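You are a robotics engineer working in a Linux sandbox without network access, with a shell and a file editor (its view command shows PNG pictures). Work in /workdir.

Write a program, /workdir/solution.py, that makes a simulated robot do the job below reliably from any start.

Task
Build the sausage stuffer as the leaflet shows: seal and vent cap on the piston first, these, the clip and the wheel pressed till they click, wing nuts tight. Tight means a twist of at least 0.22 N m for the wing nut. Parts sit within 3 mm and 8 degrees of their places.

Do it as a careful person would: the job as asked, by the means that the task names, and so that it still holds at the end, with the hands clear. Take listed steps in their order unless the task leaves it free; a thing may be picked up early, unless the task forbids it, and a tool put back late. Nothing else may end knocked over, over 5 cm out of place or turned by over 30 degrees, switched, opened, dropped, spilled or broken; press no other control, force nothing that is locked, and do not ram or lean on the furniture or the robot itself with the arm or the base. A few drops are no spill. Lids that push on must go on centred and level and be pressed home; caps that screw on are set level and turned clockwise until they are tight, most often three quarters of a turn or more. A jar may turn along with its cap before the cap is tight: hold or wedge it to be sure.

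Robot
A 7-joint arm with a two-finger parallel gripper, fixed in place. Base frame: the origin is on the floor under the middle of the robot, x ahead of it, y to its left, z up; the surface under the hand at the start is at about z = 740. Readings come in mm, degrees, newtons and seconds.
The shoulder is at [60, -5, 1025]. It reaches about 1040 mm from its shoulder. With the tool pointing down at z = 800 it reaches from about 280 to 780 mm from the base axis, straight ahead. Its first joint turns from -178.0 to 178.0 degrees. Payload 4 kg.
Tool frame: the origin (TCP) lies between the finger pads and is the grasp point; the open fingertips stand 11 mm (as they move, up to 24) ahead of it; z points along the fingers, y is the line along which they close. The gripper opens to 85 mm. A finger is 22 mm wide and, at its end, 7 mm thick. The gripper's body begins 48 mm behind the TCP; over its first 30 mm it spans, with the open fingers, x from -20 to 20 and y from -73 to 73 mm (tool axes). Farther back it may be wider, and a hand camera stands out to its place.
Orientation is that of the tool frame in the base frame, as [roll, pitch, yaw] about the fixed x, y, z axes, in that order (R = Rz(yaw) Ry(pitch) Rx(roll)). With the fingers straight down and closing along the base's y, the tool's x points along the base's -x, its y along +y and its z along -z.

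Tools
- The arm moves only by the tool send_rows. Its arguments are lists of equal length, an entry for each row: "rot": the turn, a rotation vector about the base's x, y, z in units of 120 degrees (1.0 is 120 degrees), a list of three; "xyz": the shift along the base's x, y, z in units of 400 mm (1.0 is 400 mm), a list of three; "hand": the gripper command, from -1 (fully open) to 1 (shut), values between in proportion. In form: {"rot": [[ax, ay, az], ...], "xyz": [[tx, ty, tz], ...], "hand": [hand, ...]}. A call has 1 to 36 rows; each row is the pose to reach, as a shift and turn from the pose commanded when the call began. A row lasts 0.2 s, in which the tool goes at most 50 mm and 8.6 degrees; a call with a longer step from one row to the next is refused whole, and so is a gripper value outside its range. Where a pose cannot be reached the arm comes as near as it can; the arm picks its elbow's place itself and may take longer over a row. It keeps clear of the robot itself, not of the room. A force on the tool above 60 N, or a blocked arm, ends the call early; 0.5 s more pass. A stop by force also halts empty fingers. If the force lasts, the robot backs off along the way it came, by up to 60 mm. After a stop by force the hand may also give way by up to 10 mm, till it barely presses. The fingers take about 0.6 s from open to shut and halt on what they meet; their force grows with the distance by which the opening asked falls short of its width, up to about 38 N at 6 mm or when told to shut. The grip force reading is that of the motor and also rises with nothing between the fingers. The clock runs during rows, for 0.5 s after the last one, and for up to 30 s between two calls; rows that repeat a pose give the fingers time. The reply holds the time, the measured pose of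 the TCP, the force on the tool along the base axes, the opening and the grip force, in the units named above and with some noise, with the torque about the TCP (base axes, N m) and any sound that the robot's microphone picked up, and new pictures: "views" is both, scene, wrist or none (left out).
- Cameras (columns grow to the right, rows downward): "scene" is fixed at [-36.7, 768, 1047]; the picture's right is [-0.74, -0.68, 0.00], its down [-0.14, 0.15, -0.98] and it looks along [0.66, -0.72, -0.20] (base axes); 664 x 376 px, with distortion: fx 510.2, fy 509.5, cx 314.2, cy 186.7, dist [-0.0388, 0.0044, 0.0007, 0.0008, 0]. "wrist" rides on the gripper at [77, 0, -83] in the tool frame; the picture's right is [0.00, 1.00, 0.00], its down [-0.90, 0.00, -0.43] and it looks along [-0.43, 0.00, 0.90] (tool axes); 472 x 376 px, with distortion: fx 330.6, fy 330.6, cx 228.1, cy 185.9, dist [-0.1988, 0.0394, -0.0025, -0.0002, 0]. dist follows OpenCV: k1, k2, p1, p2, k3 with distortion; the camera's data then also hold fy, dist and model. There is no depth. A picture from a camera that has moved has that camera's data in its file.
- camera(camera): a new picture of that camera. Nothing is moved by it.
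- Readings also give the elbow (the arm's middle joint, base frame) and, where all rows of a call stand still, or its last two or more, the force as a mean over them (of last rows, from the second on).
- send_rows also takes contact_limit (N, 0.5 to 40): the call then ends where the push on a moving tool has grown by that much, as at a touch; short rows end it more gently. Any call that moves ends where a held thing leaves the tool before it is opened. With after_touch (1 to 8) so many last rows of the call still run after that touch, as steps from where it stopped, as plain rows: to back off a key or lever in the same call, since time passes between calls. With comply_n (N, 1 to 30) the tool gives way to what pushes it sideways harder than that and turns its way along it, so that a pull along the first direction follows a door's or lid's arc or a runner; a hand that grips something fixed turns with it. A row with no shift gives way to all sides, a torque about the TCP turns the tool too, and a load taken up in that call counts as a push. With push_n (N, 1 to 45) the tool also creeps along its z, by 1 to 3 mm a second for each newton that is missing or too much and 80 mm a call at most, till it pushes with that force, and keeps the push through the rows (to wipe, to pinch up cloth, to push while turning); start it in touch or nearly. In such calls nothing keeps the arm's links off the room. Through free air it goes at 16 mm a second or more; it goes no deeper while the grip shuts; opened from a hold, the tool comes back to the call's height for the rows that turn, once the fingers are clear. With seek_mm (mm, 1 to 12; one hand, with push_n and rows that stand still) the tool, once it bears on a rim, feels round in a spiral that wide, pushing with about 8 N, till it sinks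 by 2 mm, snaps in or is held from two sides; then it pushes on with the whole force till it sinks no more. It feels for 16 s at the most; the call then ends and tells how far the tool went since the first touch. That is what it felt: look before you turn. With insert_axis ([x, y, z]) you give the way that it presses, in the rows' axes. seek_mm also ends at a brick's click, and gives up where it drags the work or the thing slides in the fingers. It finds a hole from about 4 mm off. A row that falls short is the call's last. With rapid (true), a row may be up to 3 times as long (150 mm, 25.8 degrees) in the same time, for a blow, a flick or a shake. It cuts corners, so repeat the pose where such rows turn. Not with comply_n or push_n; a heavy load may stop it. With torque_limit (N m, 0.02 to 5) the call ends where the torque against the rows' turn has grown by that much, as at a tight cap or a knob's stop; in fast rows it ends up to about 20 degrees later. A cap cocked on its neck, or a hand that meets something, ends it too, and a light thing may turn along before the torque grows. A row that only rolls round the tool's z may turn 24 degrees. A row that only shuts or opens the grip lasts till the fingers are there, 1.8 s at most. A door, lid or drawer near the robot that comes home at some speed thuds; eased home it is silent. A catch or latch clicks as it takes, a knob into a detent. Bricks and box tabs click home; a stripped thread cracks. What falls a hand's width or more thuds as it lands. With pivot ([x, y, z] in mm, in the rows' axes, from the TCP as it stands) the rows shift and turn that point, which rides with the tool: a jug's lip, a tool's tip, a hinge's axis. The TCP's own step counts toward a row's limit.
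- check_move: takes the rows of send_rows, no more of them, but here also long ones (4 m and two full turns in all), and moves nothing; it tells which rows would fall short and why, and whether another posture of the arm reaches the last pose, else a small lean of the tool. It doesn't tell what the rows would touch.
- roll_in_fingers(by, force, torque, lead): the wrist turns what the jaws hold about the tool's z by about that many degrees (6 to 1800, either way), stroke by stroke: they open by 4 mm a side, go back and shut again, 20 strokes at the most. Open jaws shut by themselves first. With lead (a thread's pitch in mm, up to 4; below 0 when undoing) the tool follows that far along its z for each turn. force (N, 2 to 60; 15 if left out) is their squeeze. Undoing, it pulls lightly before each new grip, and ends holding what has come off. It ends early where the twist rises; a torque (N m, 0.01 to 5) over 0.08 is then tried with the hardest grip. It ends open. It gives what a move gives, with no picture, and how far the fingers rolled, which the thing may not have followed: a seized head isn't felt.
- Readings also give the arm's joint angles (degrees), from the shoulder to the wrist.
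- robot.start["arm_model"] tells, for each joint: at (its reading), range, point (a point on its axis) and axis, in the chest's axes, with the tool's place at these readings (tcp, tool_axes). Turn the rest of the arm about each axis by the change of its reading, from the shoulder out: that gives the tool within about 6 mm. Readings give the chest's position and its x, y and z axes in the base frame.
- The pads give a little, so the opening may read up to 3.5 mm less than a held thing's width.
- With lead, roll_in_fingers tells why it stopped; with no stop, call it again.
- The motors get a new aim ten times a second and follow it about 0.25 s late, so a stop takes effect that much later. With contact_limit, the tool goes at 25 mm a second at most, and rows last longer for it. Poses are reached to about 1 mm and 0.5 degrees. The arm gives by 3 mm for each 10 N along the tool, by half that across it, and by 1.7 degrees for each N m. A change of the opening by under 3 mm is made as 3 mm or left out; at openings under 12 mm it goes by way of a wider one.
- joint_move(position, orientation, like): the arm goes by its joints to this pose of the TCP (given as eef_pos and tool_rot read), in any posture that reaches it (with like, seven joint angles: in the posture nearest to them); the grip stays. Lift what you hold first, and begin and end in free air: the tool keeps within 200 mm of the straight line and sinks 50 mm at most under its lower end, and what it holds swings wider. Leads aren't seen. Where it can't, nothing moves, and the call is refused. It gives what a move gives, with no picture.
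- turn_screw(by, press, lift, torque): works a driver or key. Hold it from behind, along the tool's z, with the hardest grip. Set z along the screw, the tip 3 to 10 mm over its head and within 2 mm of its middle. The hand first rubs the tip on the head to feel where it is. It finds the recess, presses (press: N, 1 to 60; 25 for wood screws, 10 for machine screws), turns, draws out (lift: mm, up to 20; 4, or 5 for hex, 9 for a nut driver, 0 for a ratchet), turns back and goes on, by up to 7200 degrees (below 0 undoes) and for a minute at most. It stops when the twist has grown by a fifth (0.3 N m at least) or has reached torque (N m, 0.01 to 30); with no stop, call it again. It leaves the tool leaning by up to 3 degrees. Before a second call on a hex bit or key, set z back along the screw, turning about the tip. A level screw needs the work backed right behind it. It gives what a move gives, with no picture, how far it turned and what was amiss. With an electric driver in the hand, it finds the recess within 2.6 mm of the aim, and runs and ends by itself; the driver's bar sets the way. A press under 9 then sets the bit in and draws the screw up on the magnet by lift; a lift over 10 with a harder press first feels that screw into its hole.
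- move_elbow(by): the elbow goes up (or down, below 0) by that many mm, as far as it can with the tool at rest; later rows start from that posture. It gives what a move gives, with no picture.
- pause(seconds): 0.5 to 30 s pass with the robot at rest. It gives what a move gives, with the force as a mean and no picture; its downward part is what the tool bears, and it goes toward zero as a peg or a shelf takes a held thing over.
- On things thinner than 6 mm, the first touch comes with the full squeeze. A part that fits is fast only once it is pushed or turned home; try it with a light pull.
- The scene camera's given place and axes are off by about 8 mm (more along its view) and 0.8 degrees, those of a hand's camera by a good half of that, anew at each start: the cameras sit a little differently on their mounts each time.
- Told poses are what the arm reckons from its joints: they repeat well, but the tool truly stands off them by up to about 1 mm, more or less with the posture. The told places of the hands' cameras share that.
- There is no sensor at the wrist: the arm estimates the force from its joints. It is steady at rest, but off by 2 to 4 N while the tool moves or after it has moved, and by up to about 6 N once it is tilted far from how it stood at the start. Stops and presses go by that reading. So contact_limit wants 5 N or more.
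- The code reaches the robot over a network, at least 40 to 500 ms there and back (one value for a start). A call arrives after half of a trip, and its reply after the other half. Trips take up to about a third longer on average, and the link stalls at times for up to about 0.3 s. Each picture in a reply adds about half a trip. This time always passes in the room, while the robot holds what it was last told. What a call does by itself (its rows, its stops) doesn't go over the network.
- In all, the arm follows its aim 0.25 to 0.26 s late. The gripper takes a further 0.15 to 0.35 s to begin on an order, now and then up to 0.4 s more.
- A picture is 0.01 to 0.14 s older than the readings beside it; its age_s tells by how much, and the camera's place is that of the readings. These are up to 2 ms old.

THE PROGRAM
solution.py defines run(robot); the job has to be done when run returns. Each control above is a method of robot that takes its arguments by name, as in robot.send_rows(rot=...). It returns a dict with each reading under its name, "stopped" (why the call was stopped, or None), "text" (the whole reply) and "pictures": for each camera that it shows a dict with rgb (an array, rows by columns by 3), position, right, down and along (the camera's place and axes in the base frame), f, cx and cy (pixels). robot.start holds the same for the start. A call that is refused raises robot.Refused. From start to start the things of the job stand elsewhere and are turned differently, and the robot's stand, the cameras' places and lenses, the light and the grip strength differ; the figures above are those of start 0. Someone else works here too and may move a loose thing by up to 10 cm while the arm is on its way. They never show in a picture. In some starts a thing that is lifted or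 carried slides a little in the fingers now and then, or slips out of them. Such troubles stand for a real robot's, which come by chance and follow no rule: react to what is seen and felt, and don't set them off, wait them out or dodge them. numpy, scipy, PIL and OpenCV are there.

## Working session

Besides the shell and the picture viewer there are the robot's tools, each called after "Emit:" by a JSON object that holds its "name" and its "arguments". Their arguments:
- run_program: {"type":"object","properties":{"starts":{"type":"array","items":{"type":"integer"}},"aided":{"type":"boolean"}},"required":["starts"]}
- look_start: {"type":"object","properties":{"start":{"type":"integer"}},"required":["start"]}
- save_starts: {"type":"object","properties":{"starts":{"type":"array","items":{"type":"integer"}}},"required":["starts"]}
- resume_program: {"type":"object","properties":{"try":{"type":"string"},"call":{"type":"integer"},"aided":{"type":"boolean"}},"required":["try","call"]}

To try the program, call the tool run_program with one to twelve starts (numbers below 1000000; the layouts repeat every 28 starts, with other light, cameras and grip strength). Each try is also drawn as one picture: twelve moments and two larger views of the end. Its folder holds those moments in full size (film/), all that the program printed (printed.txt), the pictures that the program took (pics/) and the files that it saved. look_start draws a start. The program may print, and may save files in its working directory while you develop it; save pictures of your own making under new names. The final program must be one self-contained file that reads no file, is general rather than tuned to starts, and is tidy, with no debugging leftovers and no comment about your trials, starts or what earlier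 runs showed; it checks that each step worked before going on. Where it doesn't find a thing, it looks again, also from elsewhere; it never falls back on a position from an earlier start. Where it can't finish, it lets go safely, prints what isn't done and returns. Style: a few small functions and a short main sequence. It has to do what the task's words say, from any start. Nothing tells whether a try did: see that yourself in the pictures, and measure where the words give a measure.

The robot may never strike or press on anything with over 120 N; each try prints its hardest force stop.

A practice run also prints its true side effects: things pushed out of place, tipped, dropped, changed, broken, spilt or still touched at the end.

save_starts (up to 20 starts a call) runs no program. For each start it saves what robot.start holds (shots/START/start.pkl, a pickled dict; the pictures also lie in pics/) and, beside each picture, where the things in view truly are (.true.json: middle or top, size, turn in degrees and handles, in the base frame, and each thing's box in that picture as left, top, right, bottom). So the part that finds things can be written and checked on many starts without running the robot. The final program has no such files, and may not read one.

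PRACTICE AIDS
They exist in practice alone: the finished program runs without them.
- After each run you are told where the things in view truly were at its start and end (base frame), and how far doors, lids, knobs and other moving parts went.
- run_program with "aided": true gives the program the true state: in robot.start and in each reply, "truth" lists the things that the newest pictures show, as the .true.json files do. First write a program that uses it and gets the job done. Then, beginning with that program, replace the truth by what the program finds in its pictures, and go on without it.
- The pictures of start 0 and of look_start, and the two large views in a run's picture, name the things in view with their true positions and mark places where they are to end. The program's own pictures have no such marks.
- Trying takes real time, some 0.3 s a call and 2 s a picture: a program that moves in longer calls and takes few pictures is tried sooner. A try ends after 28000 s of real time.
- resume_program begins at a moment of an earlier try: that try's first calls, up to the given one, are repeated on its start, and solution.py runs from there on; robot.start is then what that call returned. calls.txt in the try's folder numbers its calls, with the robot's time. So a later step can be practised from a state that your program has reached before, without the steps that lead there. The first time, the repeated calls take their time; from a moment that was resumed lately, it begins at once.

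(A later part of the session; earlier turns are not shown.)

Emit:
{"name": "run_program", "arguments": {"starts": [182,183,184,185,186,187,188,189,190,191,192,193], "aided": false}}

```text
start 182: the program ran to its end; ended at 1493 s after 812 calls; force stops 0; side effects: none; picture: runs/090_start182/film.png
truly, at the start (base frame, mm): stuffer stand middle [610.0, 423.0, 824.0], turned -71.0 degrees; stuffer barrel middle [593.0, 664.0, 797.0], turned 161.0 degrees; stuffing nozzle middle [423.0, 405.0, 751.0], turned -109.0 degrees; stuffer piston middle [619.0, 216.0, 822.0], turned -145.0 degrees; stuffer crosshead middle [478.0, 193.0, 751.0], turned -5.0 degrees; nozzle clip middle [388.0, 587.0, 748.0], turned -42.0 degrees; piston seal middle [428.0, 686.0, 745.0], turned -139.0 degrees; vent cap middle [548.0, 291.0, 746.0], turned 12.0 degrees; wing nut middle [484.0, 563.0, 750.0], turned 158.0 degrees; wing nut middle [727.0, 182.0, 750.0], turned -83.0 degrees; hand wheel middle [679.0, 137.0, 752.0], turned -127.0 degrees
truly, at the end (base frame, mm): stuffer stand middle [554.0, 381.0, 824.0], turned -71.0 degrees; stuffer barrel middle [558.0, 382.0, 811.0], turned -71.0 degrees; stuffing nozzle middle [481.0, 355.0, 771.0], turned -71.0 degrees; stuffer piston middle [563.0, 383.0, 841.0], turned -70.0 degrees; stuffer crosshead middle [563.0, 384.0, 893.0], turned 110.0 degrees; nozzle clip middle [510.0, 366.0, 788.0], turned -71.0 degrees; piston seal middle [562.0, 383.0, 773.0], turned -122.0 degrees; vent cap middle [569.0, 365.0, 787.0], turned -55.0 degrees; wing nut middle [542.0, 443.0, 906.0], turned 13.0 degrees; wing nut middle [583.0, 326.0, 906.0], turned -78.0 degrees; hand wheel middle [563.0, 383.0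, 924.0], turned 169.0 degrees; leaflet middle [853.0, 410.0, 873.0], turned -89.0 degrees
The sausage stuffer is built.

start 183: the program ran to its end; ended at 1755 s after 920 calls; force stops 0; side effects: none; picture: runs/090_start183/film.png
truly, at the start (base frame, mm): stuffer stand middle [570.0, 370.0, 824.0], turned -89.0 degrees; stuffer barrel middle [588.0, 599.0, 797.0], turned 68.0 degrees; stuffing nozzle middle [415.0, 453.0, 751.0], turned -85.0 degrees; stuffer piston middle [596.0, 190.0, 822.0], turned -141.0 degrees; stuffer crosshead middle [436.0, 157.0, 751.0], turned 171.0 degrees; nozzle clip middle [351.0, 602.0, 748.0], turned -72.0 degrees; piston seal middle [450.0, 629.0, 745.0], turned -60.0 degrees; vent cap middle [521.0, 108.0, 746.0], turned 135.0 degrees; wing nut middle [377.0, 535.0, 750.0], turned -171.0 degrees; wing nut middle [457.0, 259.0, 750.0], turned 141.0 degrees; hand wheel middle [633.0, 88.0, 752.0], turned -150.0 degrees
truly, at the end (base frame, mm): stuffer stand middle [558.0, 363.0, 824.0], turned -88.0 degrees; stuffer barrel middle [561.0, 363.0, 811.0], turned -87.0 degrees; stuffing nozzle middle [480.0, 361.0, 771.0], turned -88.0 degrees; stuffer piston middle [565.0, 363.0, 841.0], turned -84.0 degrees; stuffer crosshead middle [566.0, 364.0, 893.0], turned -88.0 degrees; nozzle clip middle [511.0, 362.0, 788.0], turned -88.0 degrees; piston seal middle [565.0, 363.0, 773.0], turned -77.0 degrees; vent cap middle [568.0, 344.0, 787.0], turned -54.0 degrees; wing nut middle [565.0, 426.0, 906.0], turned -79.0 degrees; wing nut middle [569.0, 302.0, 906.0], turned -74.0 degrees; hand wheel middle [565.0, 363.0, 924.0], turned -107.0 degrees; leaflet middle [818.0, 374.0, 873.0],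 turned -89.0 degrees
Trying to fit the seal: the piston is not where it was.
Trying to fit the wheel: it slipped out of the fingers.
The sausage stuffer is built.

start 184: the program ran to its end; ended at 1901 s after 1004 calls; force stops 0; side effects: none; picture: runs/090_start184/film.png
truly, at the start (base frame, mm): stuffer stand middle [641.0, 300.0, 824.0], turned -89.0 degrees; stuffer barrel middle [724.0, 536.0, 797.0], turned -34.0 degrees; stuffing nozzle middle [496.0, 380.0, 751.0], turned -60.0 degrees; stuffer piston middle [717.0, 105.0, 822.0], turned -127.0 degrees; stuffer crosshead middle [496.0, 137.0, 751.0], turned 16.0 degrees; nozzle clip middle [448.0, 244.0, 748.0], turned -6.0 degrees; piston seal middle [499.0, 556.0, 745.0], turned -169.0 degrees; vent cap middle [619.0, 27.0, 746.0], turned 16.0 degrees; wing nut middle [402.0, 437.0, 750.0], turned 37.0 degrees; wing nut middle [412.0, 308.0, 750.0], turned -176.0 degrees; hand wheel middle [446.0, -8.0, 752.0], turned 90.0 degrees; yellow sprouting tier middle [501.0, -134.0, 761.0], turned 61.0 degrees; orange sprouting tier middle [677.0, -158.0, 761.0], turned 11.0 degrees; siphon cap middle [523.0, -272.0, 751.0], turned -89.0 degrees; wooden lid knob middle [454.0, -288.0, 754.0], turned -89.0 degrees; siphon cap middle [524.0, -332.0, 751.0], turned -89.0 degrees
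truly, at the end (base frame, mm): stuffer stand middle [613.0, 287.0, 824.0], turned -88.0 degrees; stuffer barrel middle [616.0, 288.0, 811.0], turned -89.0 degrees; stuffing nozzle middle [535.0, 284.0, 771.0], turned -88.0 degrees; stuffer piston middle [621.0, 288.0, 841.0], turned -88.0 degrees; stuffer crosshead middle [622.0, 288.0, 893.0], turned -88.0 degrees; nozzle clip middle [567.0, 286.0, 788.0], turned -88.0 degrees; piston seal middle [621.0, 288.0, 773.0], turned -157.0 degrees; vent cap middle [622.0, 268.0, 787.0], turned -78.0 degrees; wing nut middle [620.0, 349.0, 906.0], turned 104.0 degrees; wing nut middle [624.0, 225.0, 906.0], turned -78.0 degrees; hand wheel middle [621.0, 288.0, 924.0], turned 112.0 degrees; leaflet middle [889.0, 303.0, 873.0], turned -89.0 degrees
Trying to fit the seal: it slipped out of the fingers.
Trying to fit the wing nut: it slipped out of the fingers.
Trying to fit the wing nut: it slipped out of the fingers.
The sausage stuffer is built.

start 185: the program ran to its end; ended at 1903 s after 964 calls; force stops 0; side effects: none; picture: runs/090_start185/film.png
truly, at the start (base frame, mm): stuffer stand middle [606.0, 194.0, 824.0], turned -89.0 degrees; stuffer barrel middle [634.0, 398.0, 797.0], turned -69.0 degrees; stuffing nozzle middle [411.0, 226.0, 751.0], turned -93.0 degrees; stuffer piston middle [650.0, -11.0, 822.0], turned -152.0 degrees; stuffer crosshead middle [437.0, 17.0, 751.0], turned -46.0 degrees; nozzle clip middle [395.0, 462.0, 748.0], turned -100.0 degrees; piston seal middle [483.0, 422.0, 745.0], turned -95.0 degrees; vent cap middle [358.0, 126.0, 746.0], turned -11.0 degrees; wing nut middle [475.0, 95.0, 750.0], turned -108.0 degrees; wing nut middle [391.0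, 328.0, 750.0], turned 162.0 degrees; hand wheel middle [700.0, -118.0, 752.0], turned 58.0 degrees; leaflet middle [853.0, 197.0, 873.0], turned -89.0 degrees
truly, at the end (base frame, mm): stuffer stand middle [605.0, 194.0, 824.0], turned -89.0 degrees; stuffer barrel middle [609.0, 194.0, 811.0], turned -90.0 degrees; stuffing nozzle middle [527.0, 193.0, 771.0], turned -89.0 degrees; stuffer piston middle [614.0, 194.0, 841.0], turned -85.0 degrees; stuffer crosshead middle [614.0, 193.0, 893.0], turned 91.0 degrees; nozzle clip middle [559.0, 193.0, 788.0], turned -89.0 degrees; piston seal middle [614.0, 194.0, 773.0], turned -122.0 degrees; vent cap middle [616.0, 174.0, 787.0], turned -79.0 degrees; wing nut middle [613.0, 256.0, 906.0], turned -81.0 degrees; wing nut middle [615.0, 132.0, 906.0], turned -5.0 degrees; hand wheel middle [614.0, 194.0, 924.0], turned 117.0 degrees; leaflet middle [853.0, 197.0, 873.0], turned -89.0 degrees
Trying to fit the barrel: it slipped out of the fingers.
Trying to fit the wheel: it slipped out of the fingers.
The sausage stuffer is built.

start 186: the program ran to its end; ended at 1668 s after 789 calls; force stops 0; side effects: none; picture: runs/090_start186/film.png
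truly, at the start (base frame, mm): stuffer stand middle [535.0, 335.0, 824.0], turned -89.0 degrees; stuffer barrel middle [582.0, 550.0, 797.0], turned 58.0 degrees; stuffing nozzle middle [380.0, 411.0, 751.0], turned -80.0 degrees; stuffer piston middle [576.0, 176.0, 822.0], turned -149.0 degrees; stuffer crosshead middle [404.0, 175.0, 751.0], turned -147.0 degrees; nozzle clip middle [327.0, 235.0, 748.0], turned 20.0 degrees; piston seal middle [437.0, 564.0, 745.0], turned -135.0 degrees; vent cap middle [358.0, 326.0, 746.0], turned 94.0 degrees; wing nut middle [504.0, -1.0, 750.0], turned -14.0 degrees; wing nut middle [390.0, 274.0, 750.0], turned -50.0 degrees; hand wheel middle [463.0, 55.0, 752.0], turned 52.0 degrees
truly, at the end (base frame, mm): stuffer stand middle [535.0, 335.0, 824.0], turned -89.0 degrees; stuffer barrel middle [538.0, 335.0, 811.0], turned -88.0 degrees; stuffing nozzle middle [457.0, 334.0, 771.0], turned -89.0 degrees; stuffer piston middle [543.0, 335.0, 841.0], turned -89.0 degrees; stuffer crosshead middle [543.0, 335.0, 893.0], turned -89.0 degrees; nozzle clip middle [489.0, 334.0, 788.0], turned 91.0 degrees; piston seal middle [543.0, 335.0, 773.0], turned -137.0 degrees; vent cap middle [543.0, 315.0, 787.0], turned -94.0 degrees; wing nut middle [543.0, 397.0, 906.0], turned 104.0 degrees; wing nut middle [545.0, 273.0, 906.0], turned -79.0 degrees; hand wheel middle [543.0, 335.0, 924.0], turned 168.0 degrees; leaflet middle [783.0, 339.0, 873.0], turned -89.0 degrees
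The sausage stuffer is built.

start 187: the program ran to its end; ended at 1647 s after 776 calls; force stops 0; side effects: none; picture: runs/090_start187/film.png
truly, at the start (base frame, mm): stuffer stand middle [612.0, 243.0, 824.0], turned -80.0 degrees; stuffer barrel middle [644.0, 521.0, 797.0], turned 70.0 degrees; stuffing nozzle middle [425.0, 356.0, 751.0], turned -121.0 degrees; stuffer piston middle [582.0, 32.0, 822.0], turned -58.0 degrees; stuffer crosshead middle [407.0, 85.0, 751.0], turned 110.0 degrees; nozzle clip middle [413.0, 516.0, 748.0], turned -163.0 degrees; piston seal middle [519.0, 418.0, 745.0], turned 92.0 degrees; vent cap middle [545.0, 106.0, 746.0], turned -85.0 degrees; wing nut middle [376.0, 463.0, 750.0], turned -37.0 degrees; wing nut middle [411.0, 190.0, 750.0], turned -71.0 degrees; hand wheel middle [396.0, -51.0, 752.0], turned -16.0 degrees; yellow sprouting tier middle [466.0, -169.0, 761.0], turned 61.0 degrees; orange sprouting tier middle [641.0, -193.0, 761.0], turned 11.0 degrees; siphon cap middle [488.0, -307.0, 751.0], turned -89.0 degrees
truly, at the end (base frame, mm): stuffer stand middle [612.0, 243.0, 824.0], turned -80.0 degrees; stuffer barrel middle [615.0, 243.0, 811.0], turned -82.0 degrees; stuffing nozzle middle [535.0, 229.0, 771.0], turned -80.0 degrees; stuffer piston middle [620.0, 244.0, 841.0], turned -80.0 degrees; stuffer crosshead middle [621.0, 244.0, 893.0], turned -80.0 degrees; nozzle clip middle [566.0, 235.0, 788.0], turned 100.0 degrees; piston seal middle [620.0, 244.0, 773.0], turned 12.0 degrees; vent cap middle [624.0, 224.0, 787.0], turned -79.0 degrees; wing nut middle [610.0, 306.0, 906.0], turned -86.0 degrees; wing nut middle [632.0, 184.0, 906.0], turned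 -88.0 degrees; hand wheel middle [620.0, 244.0, 924.0], turned 143.0 degrees; leaflet middle [853.0, 268.0, 873.0], turned -89.0 degrees
The sausage stuffer is built.

start 188: the program ran to its end; ended at 1586 s after 826 calls; force stops 0; side effects: none; picture: runs/090_start188/film.png
truly, at the start (base frame, mm): stuffer stand middle [630.0, 149.0, 824.0], turned -74.0 degrees; stuffer barrel middle [669.0, 354.0, 797.0], turned 131.0 degrees; stuffing nozzle middle [504.0, 273.0, 751.0], turned -73.0 degrees; stuffer piston middle [683.0, -1.0, 822.0], turned -149.0 degrees; stuffer crosshead middle [518.0, -67.0, 751.0], turned -77.0 degrees; nozzle clip middle [439.0, 318.0, 748.0], turned 53.0 degrees; piston seal middle [545.0, 397.0, 745.0], turned 51.0 degrees; vent cap middle [514.0, 54.0, 746.0], turned 50.0 degrees; wing nut middle [542.0, 19.0, 750.0], turned -40.0 degrees; wing nut middle [406.0, 363.0, 750.0], turned 176.0 degrees; hand wheel middle [765.0, -96.0, 752.0], turned 53.0 degrees
truly, at the end (base frame, mm): stuffer stand middle [630.0, 149.0, 824.0], turned -74.0 degrees; stuffer barrel middle [634.0, 150.0, 811.0], turned -74.0 degrees; stuffing nozzle middle [555.0, 127.0, 771.0], turned -74.0 degrees; stuffer piston middle [638.0, 151.0, 841.0], turned -74.0 degrees; stuffer crosshead middle [639.0, 151.0, 893.0], turned 106.0 degrees; nozzle clip middle [585.0, 135.0, 788.0], turned 106.0 degrees; piston seal middle [638.0, 151.0, 773.0], turned 126.0 degrees; vent cap middle [644.0, 133.0, 787.0], turned -60.0 degrees; wing nut middle [656.0, 92.0, 906.0], turned 17.0 degrees; wing nut middle [621.0, 211.0, 906.0], turned -96.0 degrees; hand wheel middle [638.0, 151.0, 924.0], turned 69.0 degrees; leaflet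 middle [889.0, 162.0, 873.0], turned -89.0 degrees
The sausage stuffer is built.

start 189: the program ran to its end; ended at 1890 s after 1017 calls; force stops 0; side effects: none; picture: runs/090_start189/film.png
truly, at the start (base frame, mm): stuffer stand middle [617.0, 307.0, 824.0], turned -81.0 degrees; stuffer barrel middle [639.0, 579.0, 797.0], turned 147.0 degrees; stuffing nozzle middle [422.0, 441.0, 751.0], turned -100.0 degrees; stuffer piston middle [688.0, 62.0, 822.0], turned -162.0 degrees; stuffer crosshead middle [530.0, 170.0, 751.0], turned -33.0 degrees; nozzle clip middle [385.0, 324.0, 748.0], turned -57.0 degrees; piston seal middle [525.0, 494.0, 745.0], turned -54.0 degrees; vent cap middle [512.0, 102.0, 746.0], turned 70.0 degrees; wing nut middle [448.0, 276.0, 750.0], turned -8.0 degrees; wing nut middle [465.0, 84.0, 750.0], turned -33.0 degrees; hand wheel middle [381.0, 36.0, 752.0], turned 162.0 degrees; yellow sprouting tier middle [466.0, -98.0, 761.0], turned 61.0 degrees; orange sprouting tier middle [641.0, -123.0, 761.0], turned 11.0 degrees
truly, at the end (base frame, mm): stuffer stand middle [603.0, 302.0, 824.0], turned -80.0 degrees; stuffer barrel middle [607.0, 303.0, 811.0], turned -80.0 degrees; stuffing nozzle middle [526.0, 288.0, 771.0], turned -80.0 degrees; stuffer piston middle [612.0, 303.0, 841.0], turned -79.0 degrees; stuffer crosshead middle [612.0, 304.0, 893.0], turned 100.0 degrees; nozzle clip middle [558.0, 294.0, 788.0], turned -80.0 degrees; piston seal middle [612.0, 303.0, 773.0], turned -73.0 degrees; vent cap middle [615.0, 284.0, 787.0], turned -95.0 degrees; wing nut middle [623.0, 242.0, 906.0], turned -90.0 degrees; wing nut middle [602.0, 365.0, 906.0], turned 97.0 degrees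; hand wheel middle [612.0, 303.0, 924.0], turned -74.0 degrees; leaflet middle [853.0, 339.0, 873.0], turned -89.0 degrees
Trying to fit the seal: it slipped out of the fingers.
Trying to fit the seal: it slipped out of the fingers.
The sausage stuffer is built.

start 190: the program ran to its end; ended at 1895 s after 926 calls; force stops 0; side effects: none; picture: runs/090_start190/film.png
truly, at the start (base frame, mm): stuffer stand middle [590.0, 256.0, 824.0], turned -88.0 degrees; stuffer barrel middle [649.0, 497.0, 797.0], turned 78.0 degrees; stuffing nozzle middle [469.0, 364.0, 751.0], turned -81.0 degrees; stuffer piston middle [647.0, 105.0, 822.0], turned -149.0 degrees; stuffer crosshead middle [572.0, 12.0, 751.0], turned 126.0 degrees; nozzle clip middle [500.0, 450.0, 748.0], turned -48.0 degrees; piston seal middle [416.0, 516.0, 745.0], turned -3.0 degrees; vent cap middle [500.0, 102.0, 746.0], turned 38.0 degrees; wing nut middle [371.0, 193.0, 750.0], turned -144.0 degrees; wing nut middle [464.0, 131.0, 750.0], turned 8.0 degrees; hand wheel middle [391.0, -22.0, 752.0], turned -20.0 degrees; yellow sprouting tier middle [466.0, -169.0, 761.0], turned 61.0 degrees; orange sprouting tier middle [641.0, -193.0, 761.0], turned 11.0 degrees; siphon cap middle [488.0, -307.0, 751.0], turned -89.0 degrees; wooden lid knob middle [418.0, -323.0, 754.0], turned -89.0 degrees; siphon cap middle [489.0, -367.0, 751.0], turned -89.0 degrees
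truly, at the end (base frame, mm): stuffer stand middle [591.0, 255.0, 824.0], turned -89.0 degrees; stuffer barrel middle [594.0, 255.0, 811.0], turned -90.0 degrees; stuffing nozzle middle [512.0, 253.0, 771.0], turned -89.0 degrees; stuffer piston middle [599.0, 255.0, 841.0], turned -89.0 degrees; stuffer crosshead middle [599.0, 255.0, 893.0], turned -89.0 degrees; nozzle clip middle [544.0, 254.0, 788.0], turned -89.0 degrees; piston seal middle [599.0, 255.0, 773.0], turned 57.0 degrees; vent cap middle [599.0, 236.0, 787.0], turned -77.0 degrees; wing nut middle [598.0, 318.0, 906.0], turned 176.0 degrees; wing nut middle [601.0, 194.0, 906.0], turned -127.0 degrees; hand wheel middle [599.0, 255.0, 924.0], turned -137.0 degrees; leaflet middle [853.0, 268.0, 873.0], turned -89.0 degrees
Trying to fit the clip: it slipped out of the fingers.
Trying to fit the wing nut: it slipped out of the fingers.
Trying to fit the wing nut: it slipped out of the fingers.
The sausage stuffer is built.

start 191: the program ran to its end; ended at 1514 s after 792 calls; force stops 0; side effects: none; picture: runs/090_start191/film.png
truly, at the start (base frame, mm): stuffer stand middle [538.0, 252.0, 824.0], turned -125.0 degrees; stuffer barrel middle [572.0, 460.0, 797.0], turned -50.0 degrees; stuffing nozzle middle [387.0, 412.0, 751.0], turned -75.0 degrees; stuffer piston middle [567.0, 51.0, 822.0], turned -76.0 degrees; stuffer crosshead middle [394.0, 75.0, 751.0], turned -40.0 degrees; nozzle clip middle [374.0, 279.0, 748.0], turned -16.0 degrees; piston seal middle [349.0, 505.0, 745.0], turned 124.0 degrees; vent cap middle [479.0, 79.0, 746.0], turned -95.0 degrees; wing nut middle [327.0, 45.0, 750.0], turned 66.0 degrees; wing nut middle [357.0,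 -3.0, 750.0], turned -68.0 degrees; hand wheel middle [493.0, -34.0, 752.0], turned 163.0 degrees; leaflet middle [783.0, 268.0, 873.0], turned -89.0 degrees
truly, at the end (base frame, mm): stuffer stand middle [538.0, 252.0, 824.0], turned -125.0 degrees; stuffer barrel middle [541.0, 250.0, 811.0], turned -125.0 degrees; stuffing nozzle middle [474.0, 297.0, 771.0], turned -125.0 degrees; stuffer piston middle [545.0, 247.0, 841.0], turned -125.0 degrees; stuffer crosshead middle [545.0, 247.0, 893.0], turned 55.0 degrees; nozzle clip middle [500.0, 279.0, 788.0], turned -124.0 degrees; piston seal middle [545.0, 247.0, 773.0], turned 8.0 degrees; vent cap middle [533.0, 231.0, 787.0], turned -126.0 degrees; wing nut middle [510.0, 196.0, 906.0], turned -86.0 degrees; wing nut middle [581.0, 298.0, 906.0], turned -88.0 degrees; hand wheel middle [545.0, 247.0, 924.0], turned 114.0 degrees; leaflet middle [783.0, 268.0, 873.0], turned -89.0 degrees
The sausage stuffer is built.

start 192: the program ran to its end; ended at 1792 s after 922 calls; force stops 0; side effects: none; picture: runs/090_start192/film.png
truly, at the start (base frame, mm): stuffer stand middle [598.0, 252.0, 824.0], turned -97.0 degrees; stuffer barrel middle [591.0, 475.0, 797.0], turned -50.0 degrees; stuffing nozzle middle [441.0, 330.0, 751.0], turned -51.0 degrees; stuffer piston middle [704.0, 19.0, 822.0], turned -136.0 degrees; stuffer crosshead middle [454.0, 176.0, 751.0], turned 123.0 degrees; nozzle clip middle [524.0, 409.0, 748.0], turned -164.0 degrees; piston seal middle [485.0, 526.0, 745.0], turned 86.0 degrees; vent cap middle [513.0, -54.0, 746.0], turned 30.0 degrees; wing nut middle [381.0, 146.0, 750.0], turned -51.0 degrees; wing nut middle [409.0, 73.0, 750.0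], turned -69.0 degrees; hand wheel middle [526.0, 41.0, 752.0], turned -167.0 degrees; yellow sprouting tier middle [466.0, -169.0, 761.0], turned 61.0 degrees; orange sprouting tier middle [641.0, -194.0, 761.0], turned 11.0 degrees
truly, at the end (base frame, mm): stuffer stand middle [598.0, 251.0, 824.0], turned -97.0 degrees; stuffer barrel middle [602.0, 251.0, 811.0], turned -97.0 degrees; stuffing nozzle middle [520.0, 260.0, 771.0], turned -97.0 degrees; stuffer piston middle [607.0, 251.0, 841.0], turned -96.0 degrees; stuffer crosshead middle [608.0, 251.0, 893.0], turned -96.0 degrees; nozzle clip middle [552.0, 257.0, 788.0], turned -97.0 degrees; piston seal middle [607.0, 251.0, 773.0], turned 93.0 degrees; vent cap middle [605.0, 231.0, 787.0], turned -113.0 degrees; wing nut middle [614.0, 312.0, 906.0], turned 112.0 degrees; wing nut middle [600.0, 189.0, 906.0], turned -2.0 degrees; hand wheel middle [607.0, 251.0, 924.0], turned -145.0 degrees; leaflet middle [854.0, 268.0, 873.0], turned -89.0 degrees
The sausage stuffer is built.

start 193: the program ran to its end; ended at 1945 s after 945 calls; force stops 0; side effects: none; picture: runs/090_start193/film.png
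truly, at the start (base frame, mm): stuffer stand middle [712.0, 229.0, 824.0], turned -89.0 degrees; stuffer barrel middle [778.0, 443.0, 797.0], turned -58.0 degrees; stuffing nozzle middle [569.0, 325.0, 751.0], turned -97.0 degrees; stuffer piston middle [518.0, 187.0, 822.0], turned -28.0 degrees; stuffer crosshead middle [579.0, 55.0, 751.0], turned 46.0 degrees; nozzle clip middle [496.0, 491.0, 748.0], turned 93.0 degrees; piston seal middle [620.0, 460.0, 745.0], turned 74.0 degrees; vent cap middle [499.0, 362.0, 746.0], turned 167.0 degrees; wing nut middle [671.0, 377.0, 750.0], turned -116.0 degrees; wing nut middle [459.0, 33.0, 750.0], turned 51.0 degrees; hand wheel middle [772.0, -57.0, 752.0], turned 46.0 degrees
truly, at the end (base frame, mm): stuffer stand middle [648.0, 206.0, 824.0], turned -87.0 degrees; stuffer barrel middle [651.0, 206.0, 811.0], turned -89.0 degrees; stuffing nozzle middle [569.0, 202.0, 771.0], turned -87.0 degrees; stuffer piston middle [656.0, 206.0, 841.0], turned -88.0 degrees; stuffer crosshead middle [656.0, 206.0, 893.0], turned 92.0 degrees; nozzle clip middle [601.0, 204.0, 788.0], turned 92.0 degrees; piston seal middle [656.0, 206.0, 773.0], turned -45.0 degrees; vent cap middle [657.0, 186.0, 787.0], turned -122.0 degrees; wing nut middle [659.0, 144.0, 906.0], turned -75.0 degrees; wing nut middle [654.0, 268.0, 906.0], turned 86.0 degrees; hand wheel middle [656.0, 206.0, 924.0], turned 91.0 degrees; leaflet middle [959.0, 233.0, 873.0], turned -89.0 degrees
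The sausage stuffer is built.
```

```bash
cd /workdir; md5sum solution.py old/solution_089.py runs/090_start182/solution.py runs/090_start193/solution.py; grep -nE "open\(|pickle|truth|imwrite|imread|start ?[0-9]" solution.py | head; grep -n "print(" solution.py; cat runs/090_start*/printed.txt | sort | uniq -c
python3 - <<'E'
import numpy as np
# end truth of starts 182-193: x, y, z, yaw of stand, barrel, nozzle, piston, crosshead, clip, seal, cap, nut, nut, wheel
T={182:"554 381 824 -71|558 382 811 -71|481 355 771 -71|563 383 841 -70|563 384 893 110|510 366 788 -71|562 383 773 0|569 365 787 0|542 443 906 0|583 326 906 0|563 383 924 0",
183:"558 363 824 -88|561 363 811 -87|480 361 771 -88|565 363 841 -84|566 364 893 -88|511 362 788 -88|565 363 773 0|568 344 787 0|565 426 906 0|569 302 906 0|565 363 924 0",
184:"613 287 824 -88|616 288 811 -89|535 284 771 -88|621 288 841 -88|622 288 893 -88|567 286 788 -88|621 288 773 0|622 268 787 0|620 349 906 0|624 225 906 0|621 288 924 0",
185:"605 194 824 -89|609 194 811 -90|527 193 771 -89|614 194 841 -85|614 193 893 91|559 193 788 -89|614 194 773 0|616 174 787 0|613 256 906 0|615 132 906 0|614 194 924 0",
186:"535 335 824 -89|538 335 811 -88|457 334 771 -89|543 335 841 -89|543 335 893 -89|489 334 788 91|543 335 773 0|543 315 787 0|543 397 906 0|545 273 906 0|543 335 924 0",
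187:"612 243 824 -80|615 243 811 -82|535 229 771 -80|620 244 841 -80|621 244 893 -80|566 235 788 100|620 244 773 0|624 224 787 0|610 306 906 0|632 184 906 0|620 244 924 0",
188:"630 149 824 -74|634 150 811 -74|555 127 771 -74|638 151 841 -74|639 151 893 106|585 135 788 106|638 151 773 0|644 133 787 0|656 92 906 0|621 211 906 0|638 151 924 0",
189:"603 302 824 -80|607 303 811 -80|526 288 771 -80|612 303 841 -79|612 304 893 100|558 294 788 -80|612 303 773 0|615 284 787 0|623 242 906 0|602 365 906 0|612 303 924 0",
190:"591 255 824 -89|594 255 811 -90|512 253 771 -89|599 255 841 -89|599 255 893 -89|544 254 788 -89|599 255 773 0|599 236 787 0|598 318 906 0|601 194 906 0|599 255 924 0",
191:"538 252 824 -125|541 250 811 -125|474 297 771 -125|545 247 841 -125|545 247 893 55|500 279 788 -124|545 247 773 0|533 231 787 0|510 196 906 0|581 298 906 0|545 247 924 0",
192:"598 251 824 -97|602 251 811 -97|520 260 771 -97|607 251 841 -96|608 251 893 -96|552 257 788 -97|607 251 773 0|605 231 787 0|614 312 906 0|600 189 906 0|607 251 924 0",
193:"648 206 824 -87|651 206 811 -89|569 202 771 -87|656 206 841 -88|656 206 893 92|601 204 788 92|656 206 773 0|657 186 787 0|659 144 906 0|654 268 906 0|656 206 924 0"}
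seat=np.array([(0,-5.45,71),(0,-87.5,31.5),(0,0,101),(0,0,153),(0,-55.5,47.5),(0,0,33),(19.4,0,47),(62,0,166),(62,0,166),(0,0,184)])
for s,t in T.items():
    a=np.array([[float(v) for v in p.split()] for p in t.split('|')]); y=np.radians(a[0,3]); R=np.array([[np.cos(y),-np.sin(y),0],[np.sin(y),np.cos(y),0],[0,0,1]])
    p=(a[1:,:3]-a[0,:3])@R+(0,-9.3,84); p[7:9,0]=abs(p[7:9,0])
    d=a[1:6,3]-a[0,3]; d=np.r_[(d[:3]+180)%360-180,(d[3:]+90)%180-90]
    print(s,'worst offset %.1f mm, worst turn %d deg'%(np.linalg.norm(p-seat,axis=1).max(),abs(d).max()))
E
```

```text
63034ea7b45232075f25af6260c7e8e0  solution.py
63034ea7b45232075f25af6260c7e8e0  old/solution_089.py
63034ea7b45232075f25af6260c7e8e0  runs/090_start182/solution.py
63034ea7b45232075f25af6260c7e8e0  runs/090_start193/solution.py
1560:            print(f'Trying to {name}: {trouble}.')
1572:    print('Not done: ' + ', '.join(name for name, _ in steps) + '.' if steps else 'The sausage stuffer is built.')
     12 The sausage stuffer is built.
      1 Trying to fit the barrel: it slipped out of the fingers.
      1 Trying to fit the clip: it slipped out of the fingers.
      3 Trying to fit the seal: it slipped out of the fingers.
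      1 Trying to fit the seal: the piston is not where it was.
      2 Trying to fit the wheel: it slipped out of the fingers.
      4 Trying to fit the wing nut: it slipped out of the fingers.
182 worst offset 1.3 mm, worst turn 1 deg
183 worst offset 2.3 mm, worst turn 4 deg
184 worst offset 1.5 mm, worst turn 1 deg
185 worst offset 1.6 mm, worst turn 4 deg
186 worst offset 1.8 mm, worst turn 1 deg
187 worst offset 1.6 mm, worst turn 2 deg
188 worst offset 1.5 mm, worst turn 0 deg
189 worst offset 0.7 mm, worst turn 1 deg
190 worst offset 1.7 mm, worst turn 1 deg
191 worst offset 1.5 mm, worst turn 1 deg
192 worst offset 1.4 mm, worst turn 1 deg
193 worst offset 1.7 mm, worst turn 2 deg
```

View /workdir/runs/090_start190/film.png

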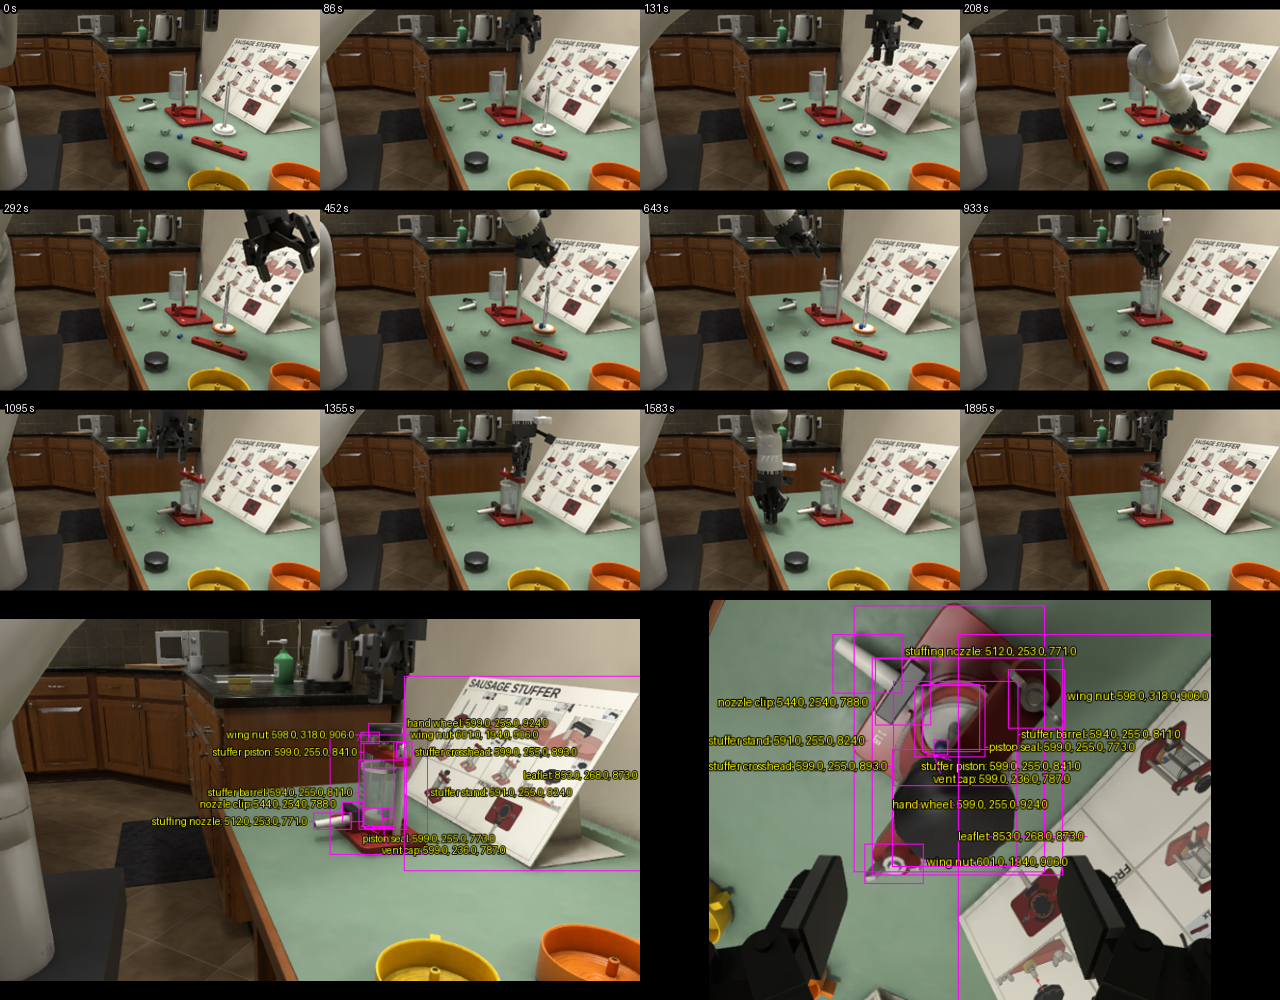

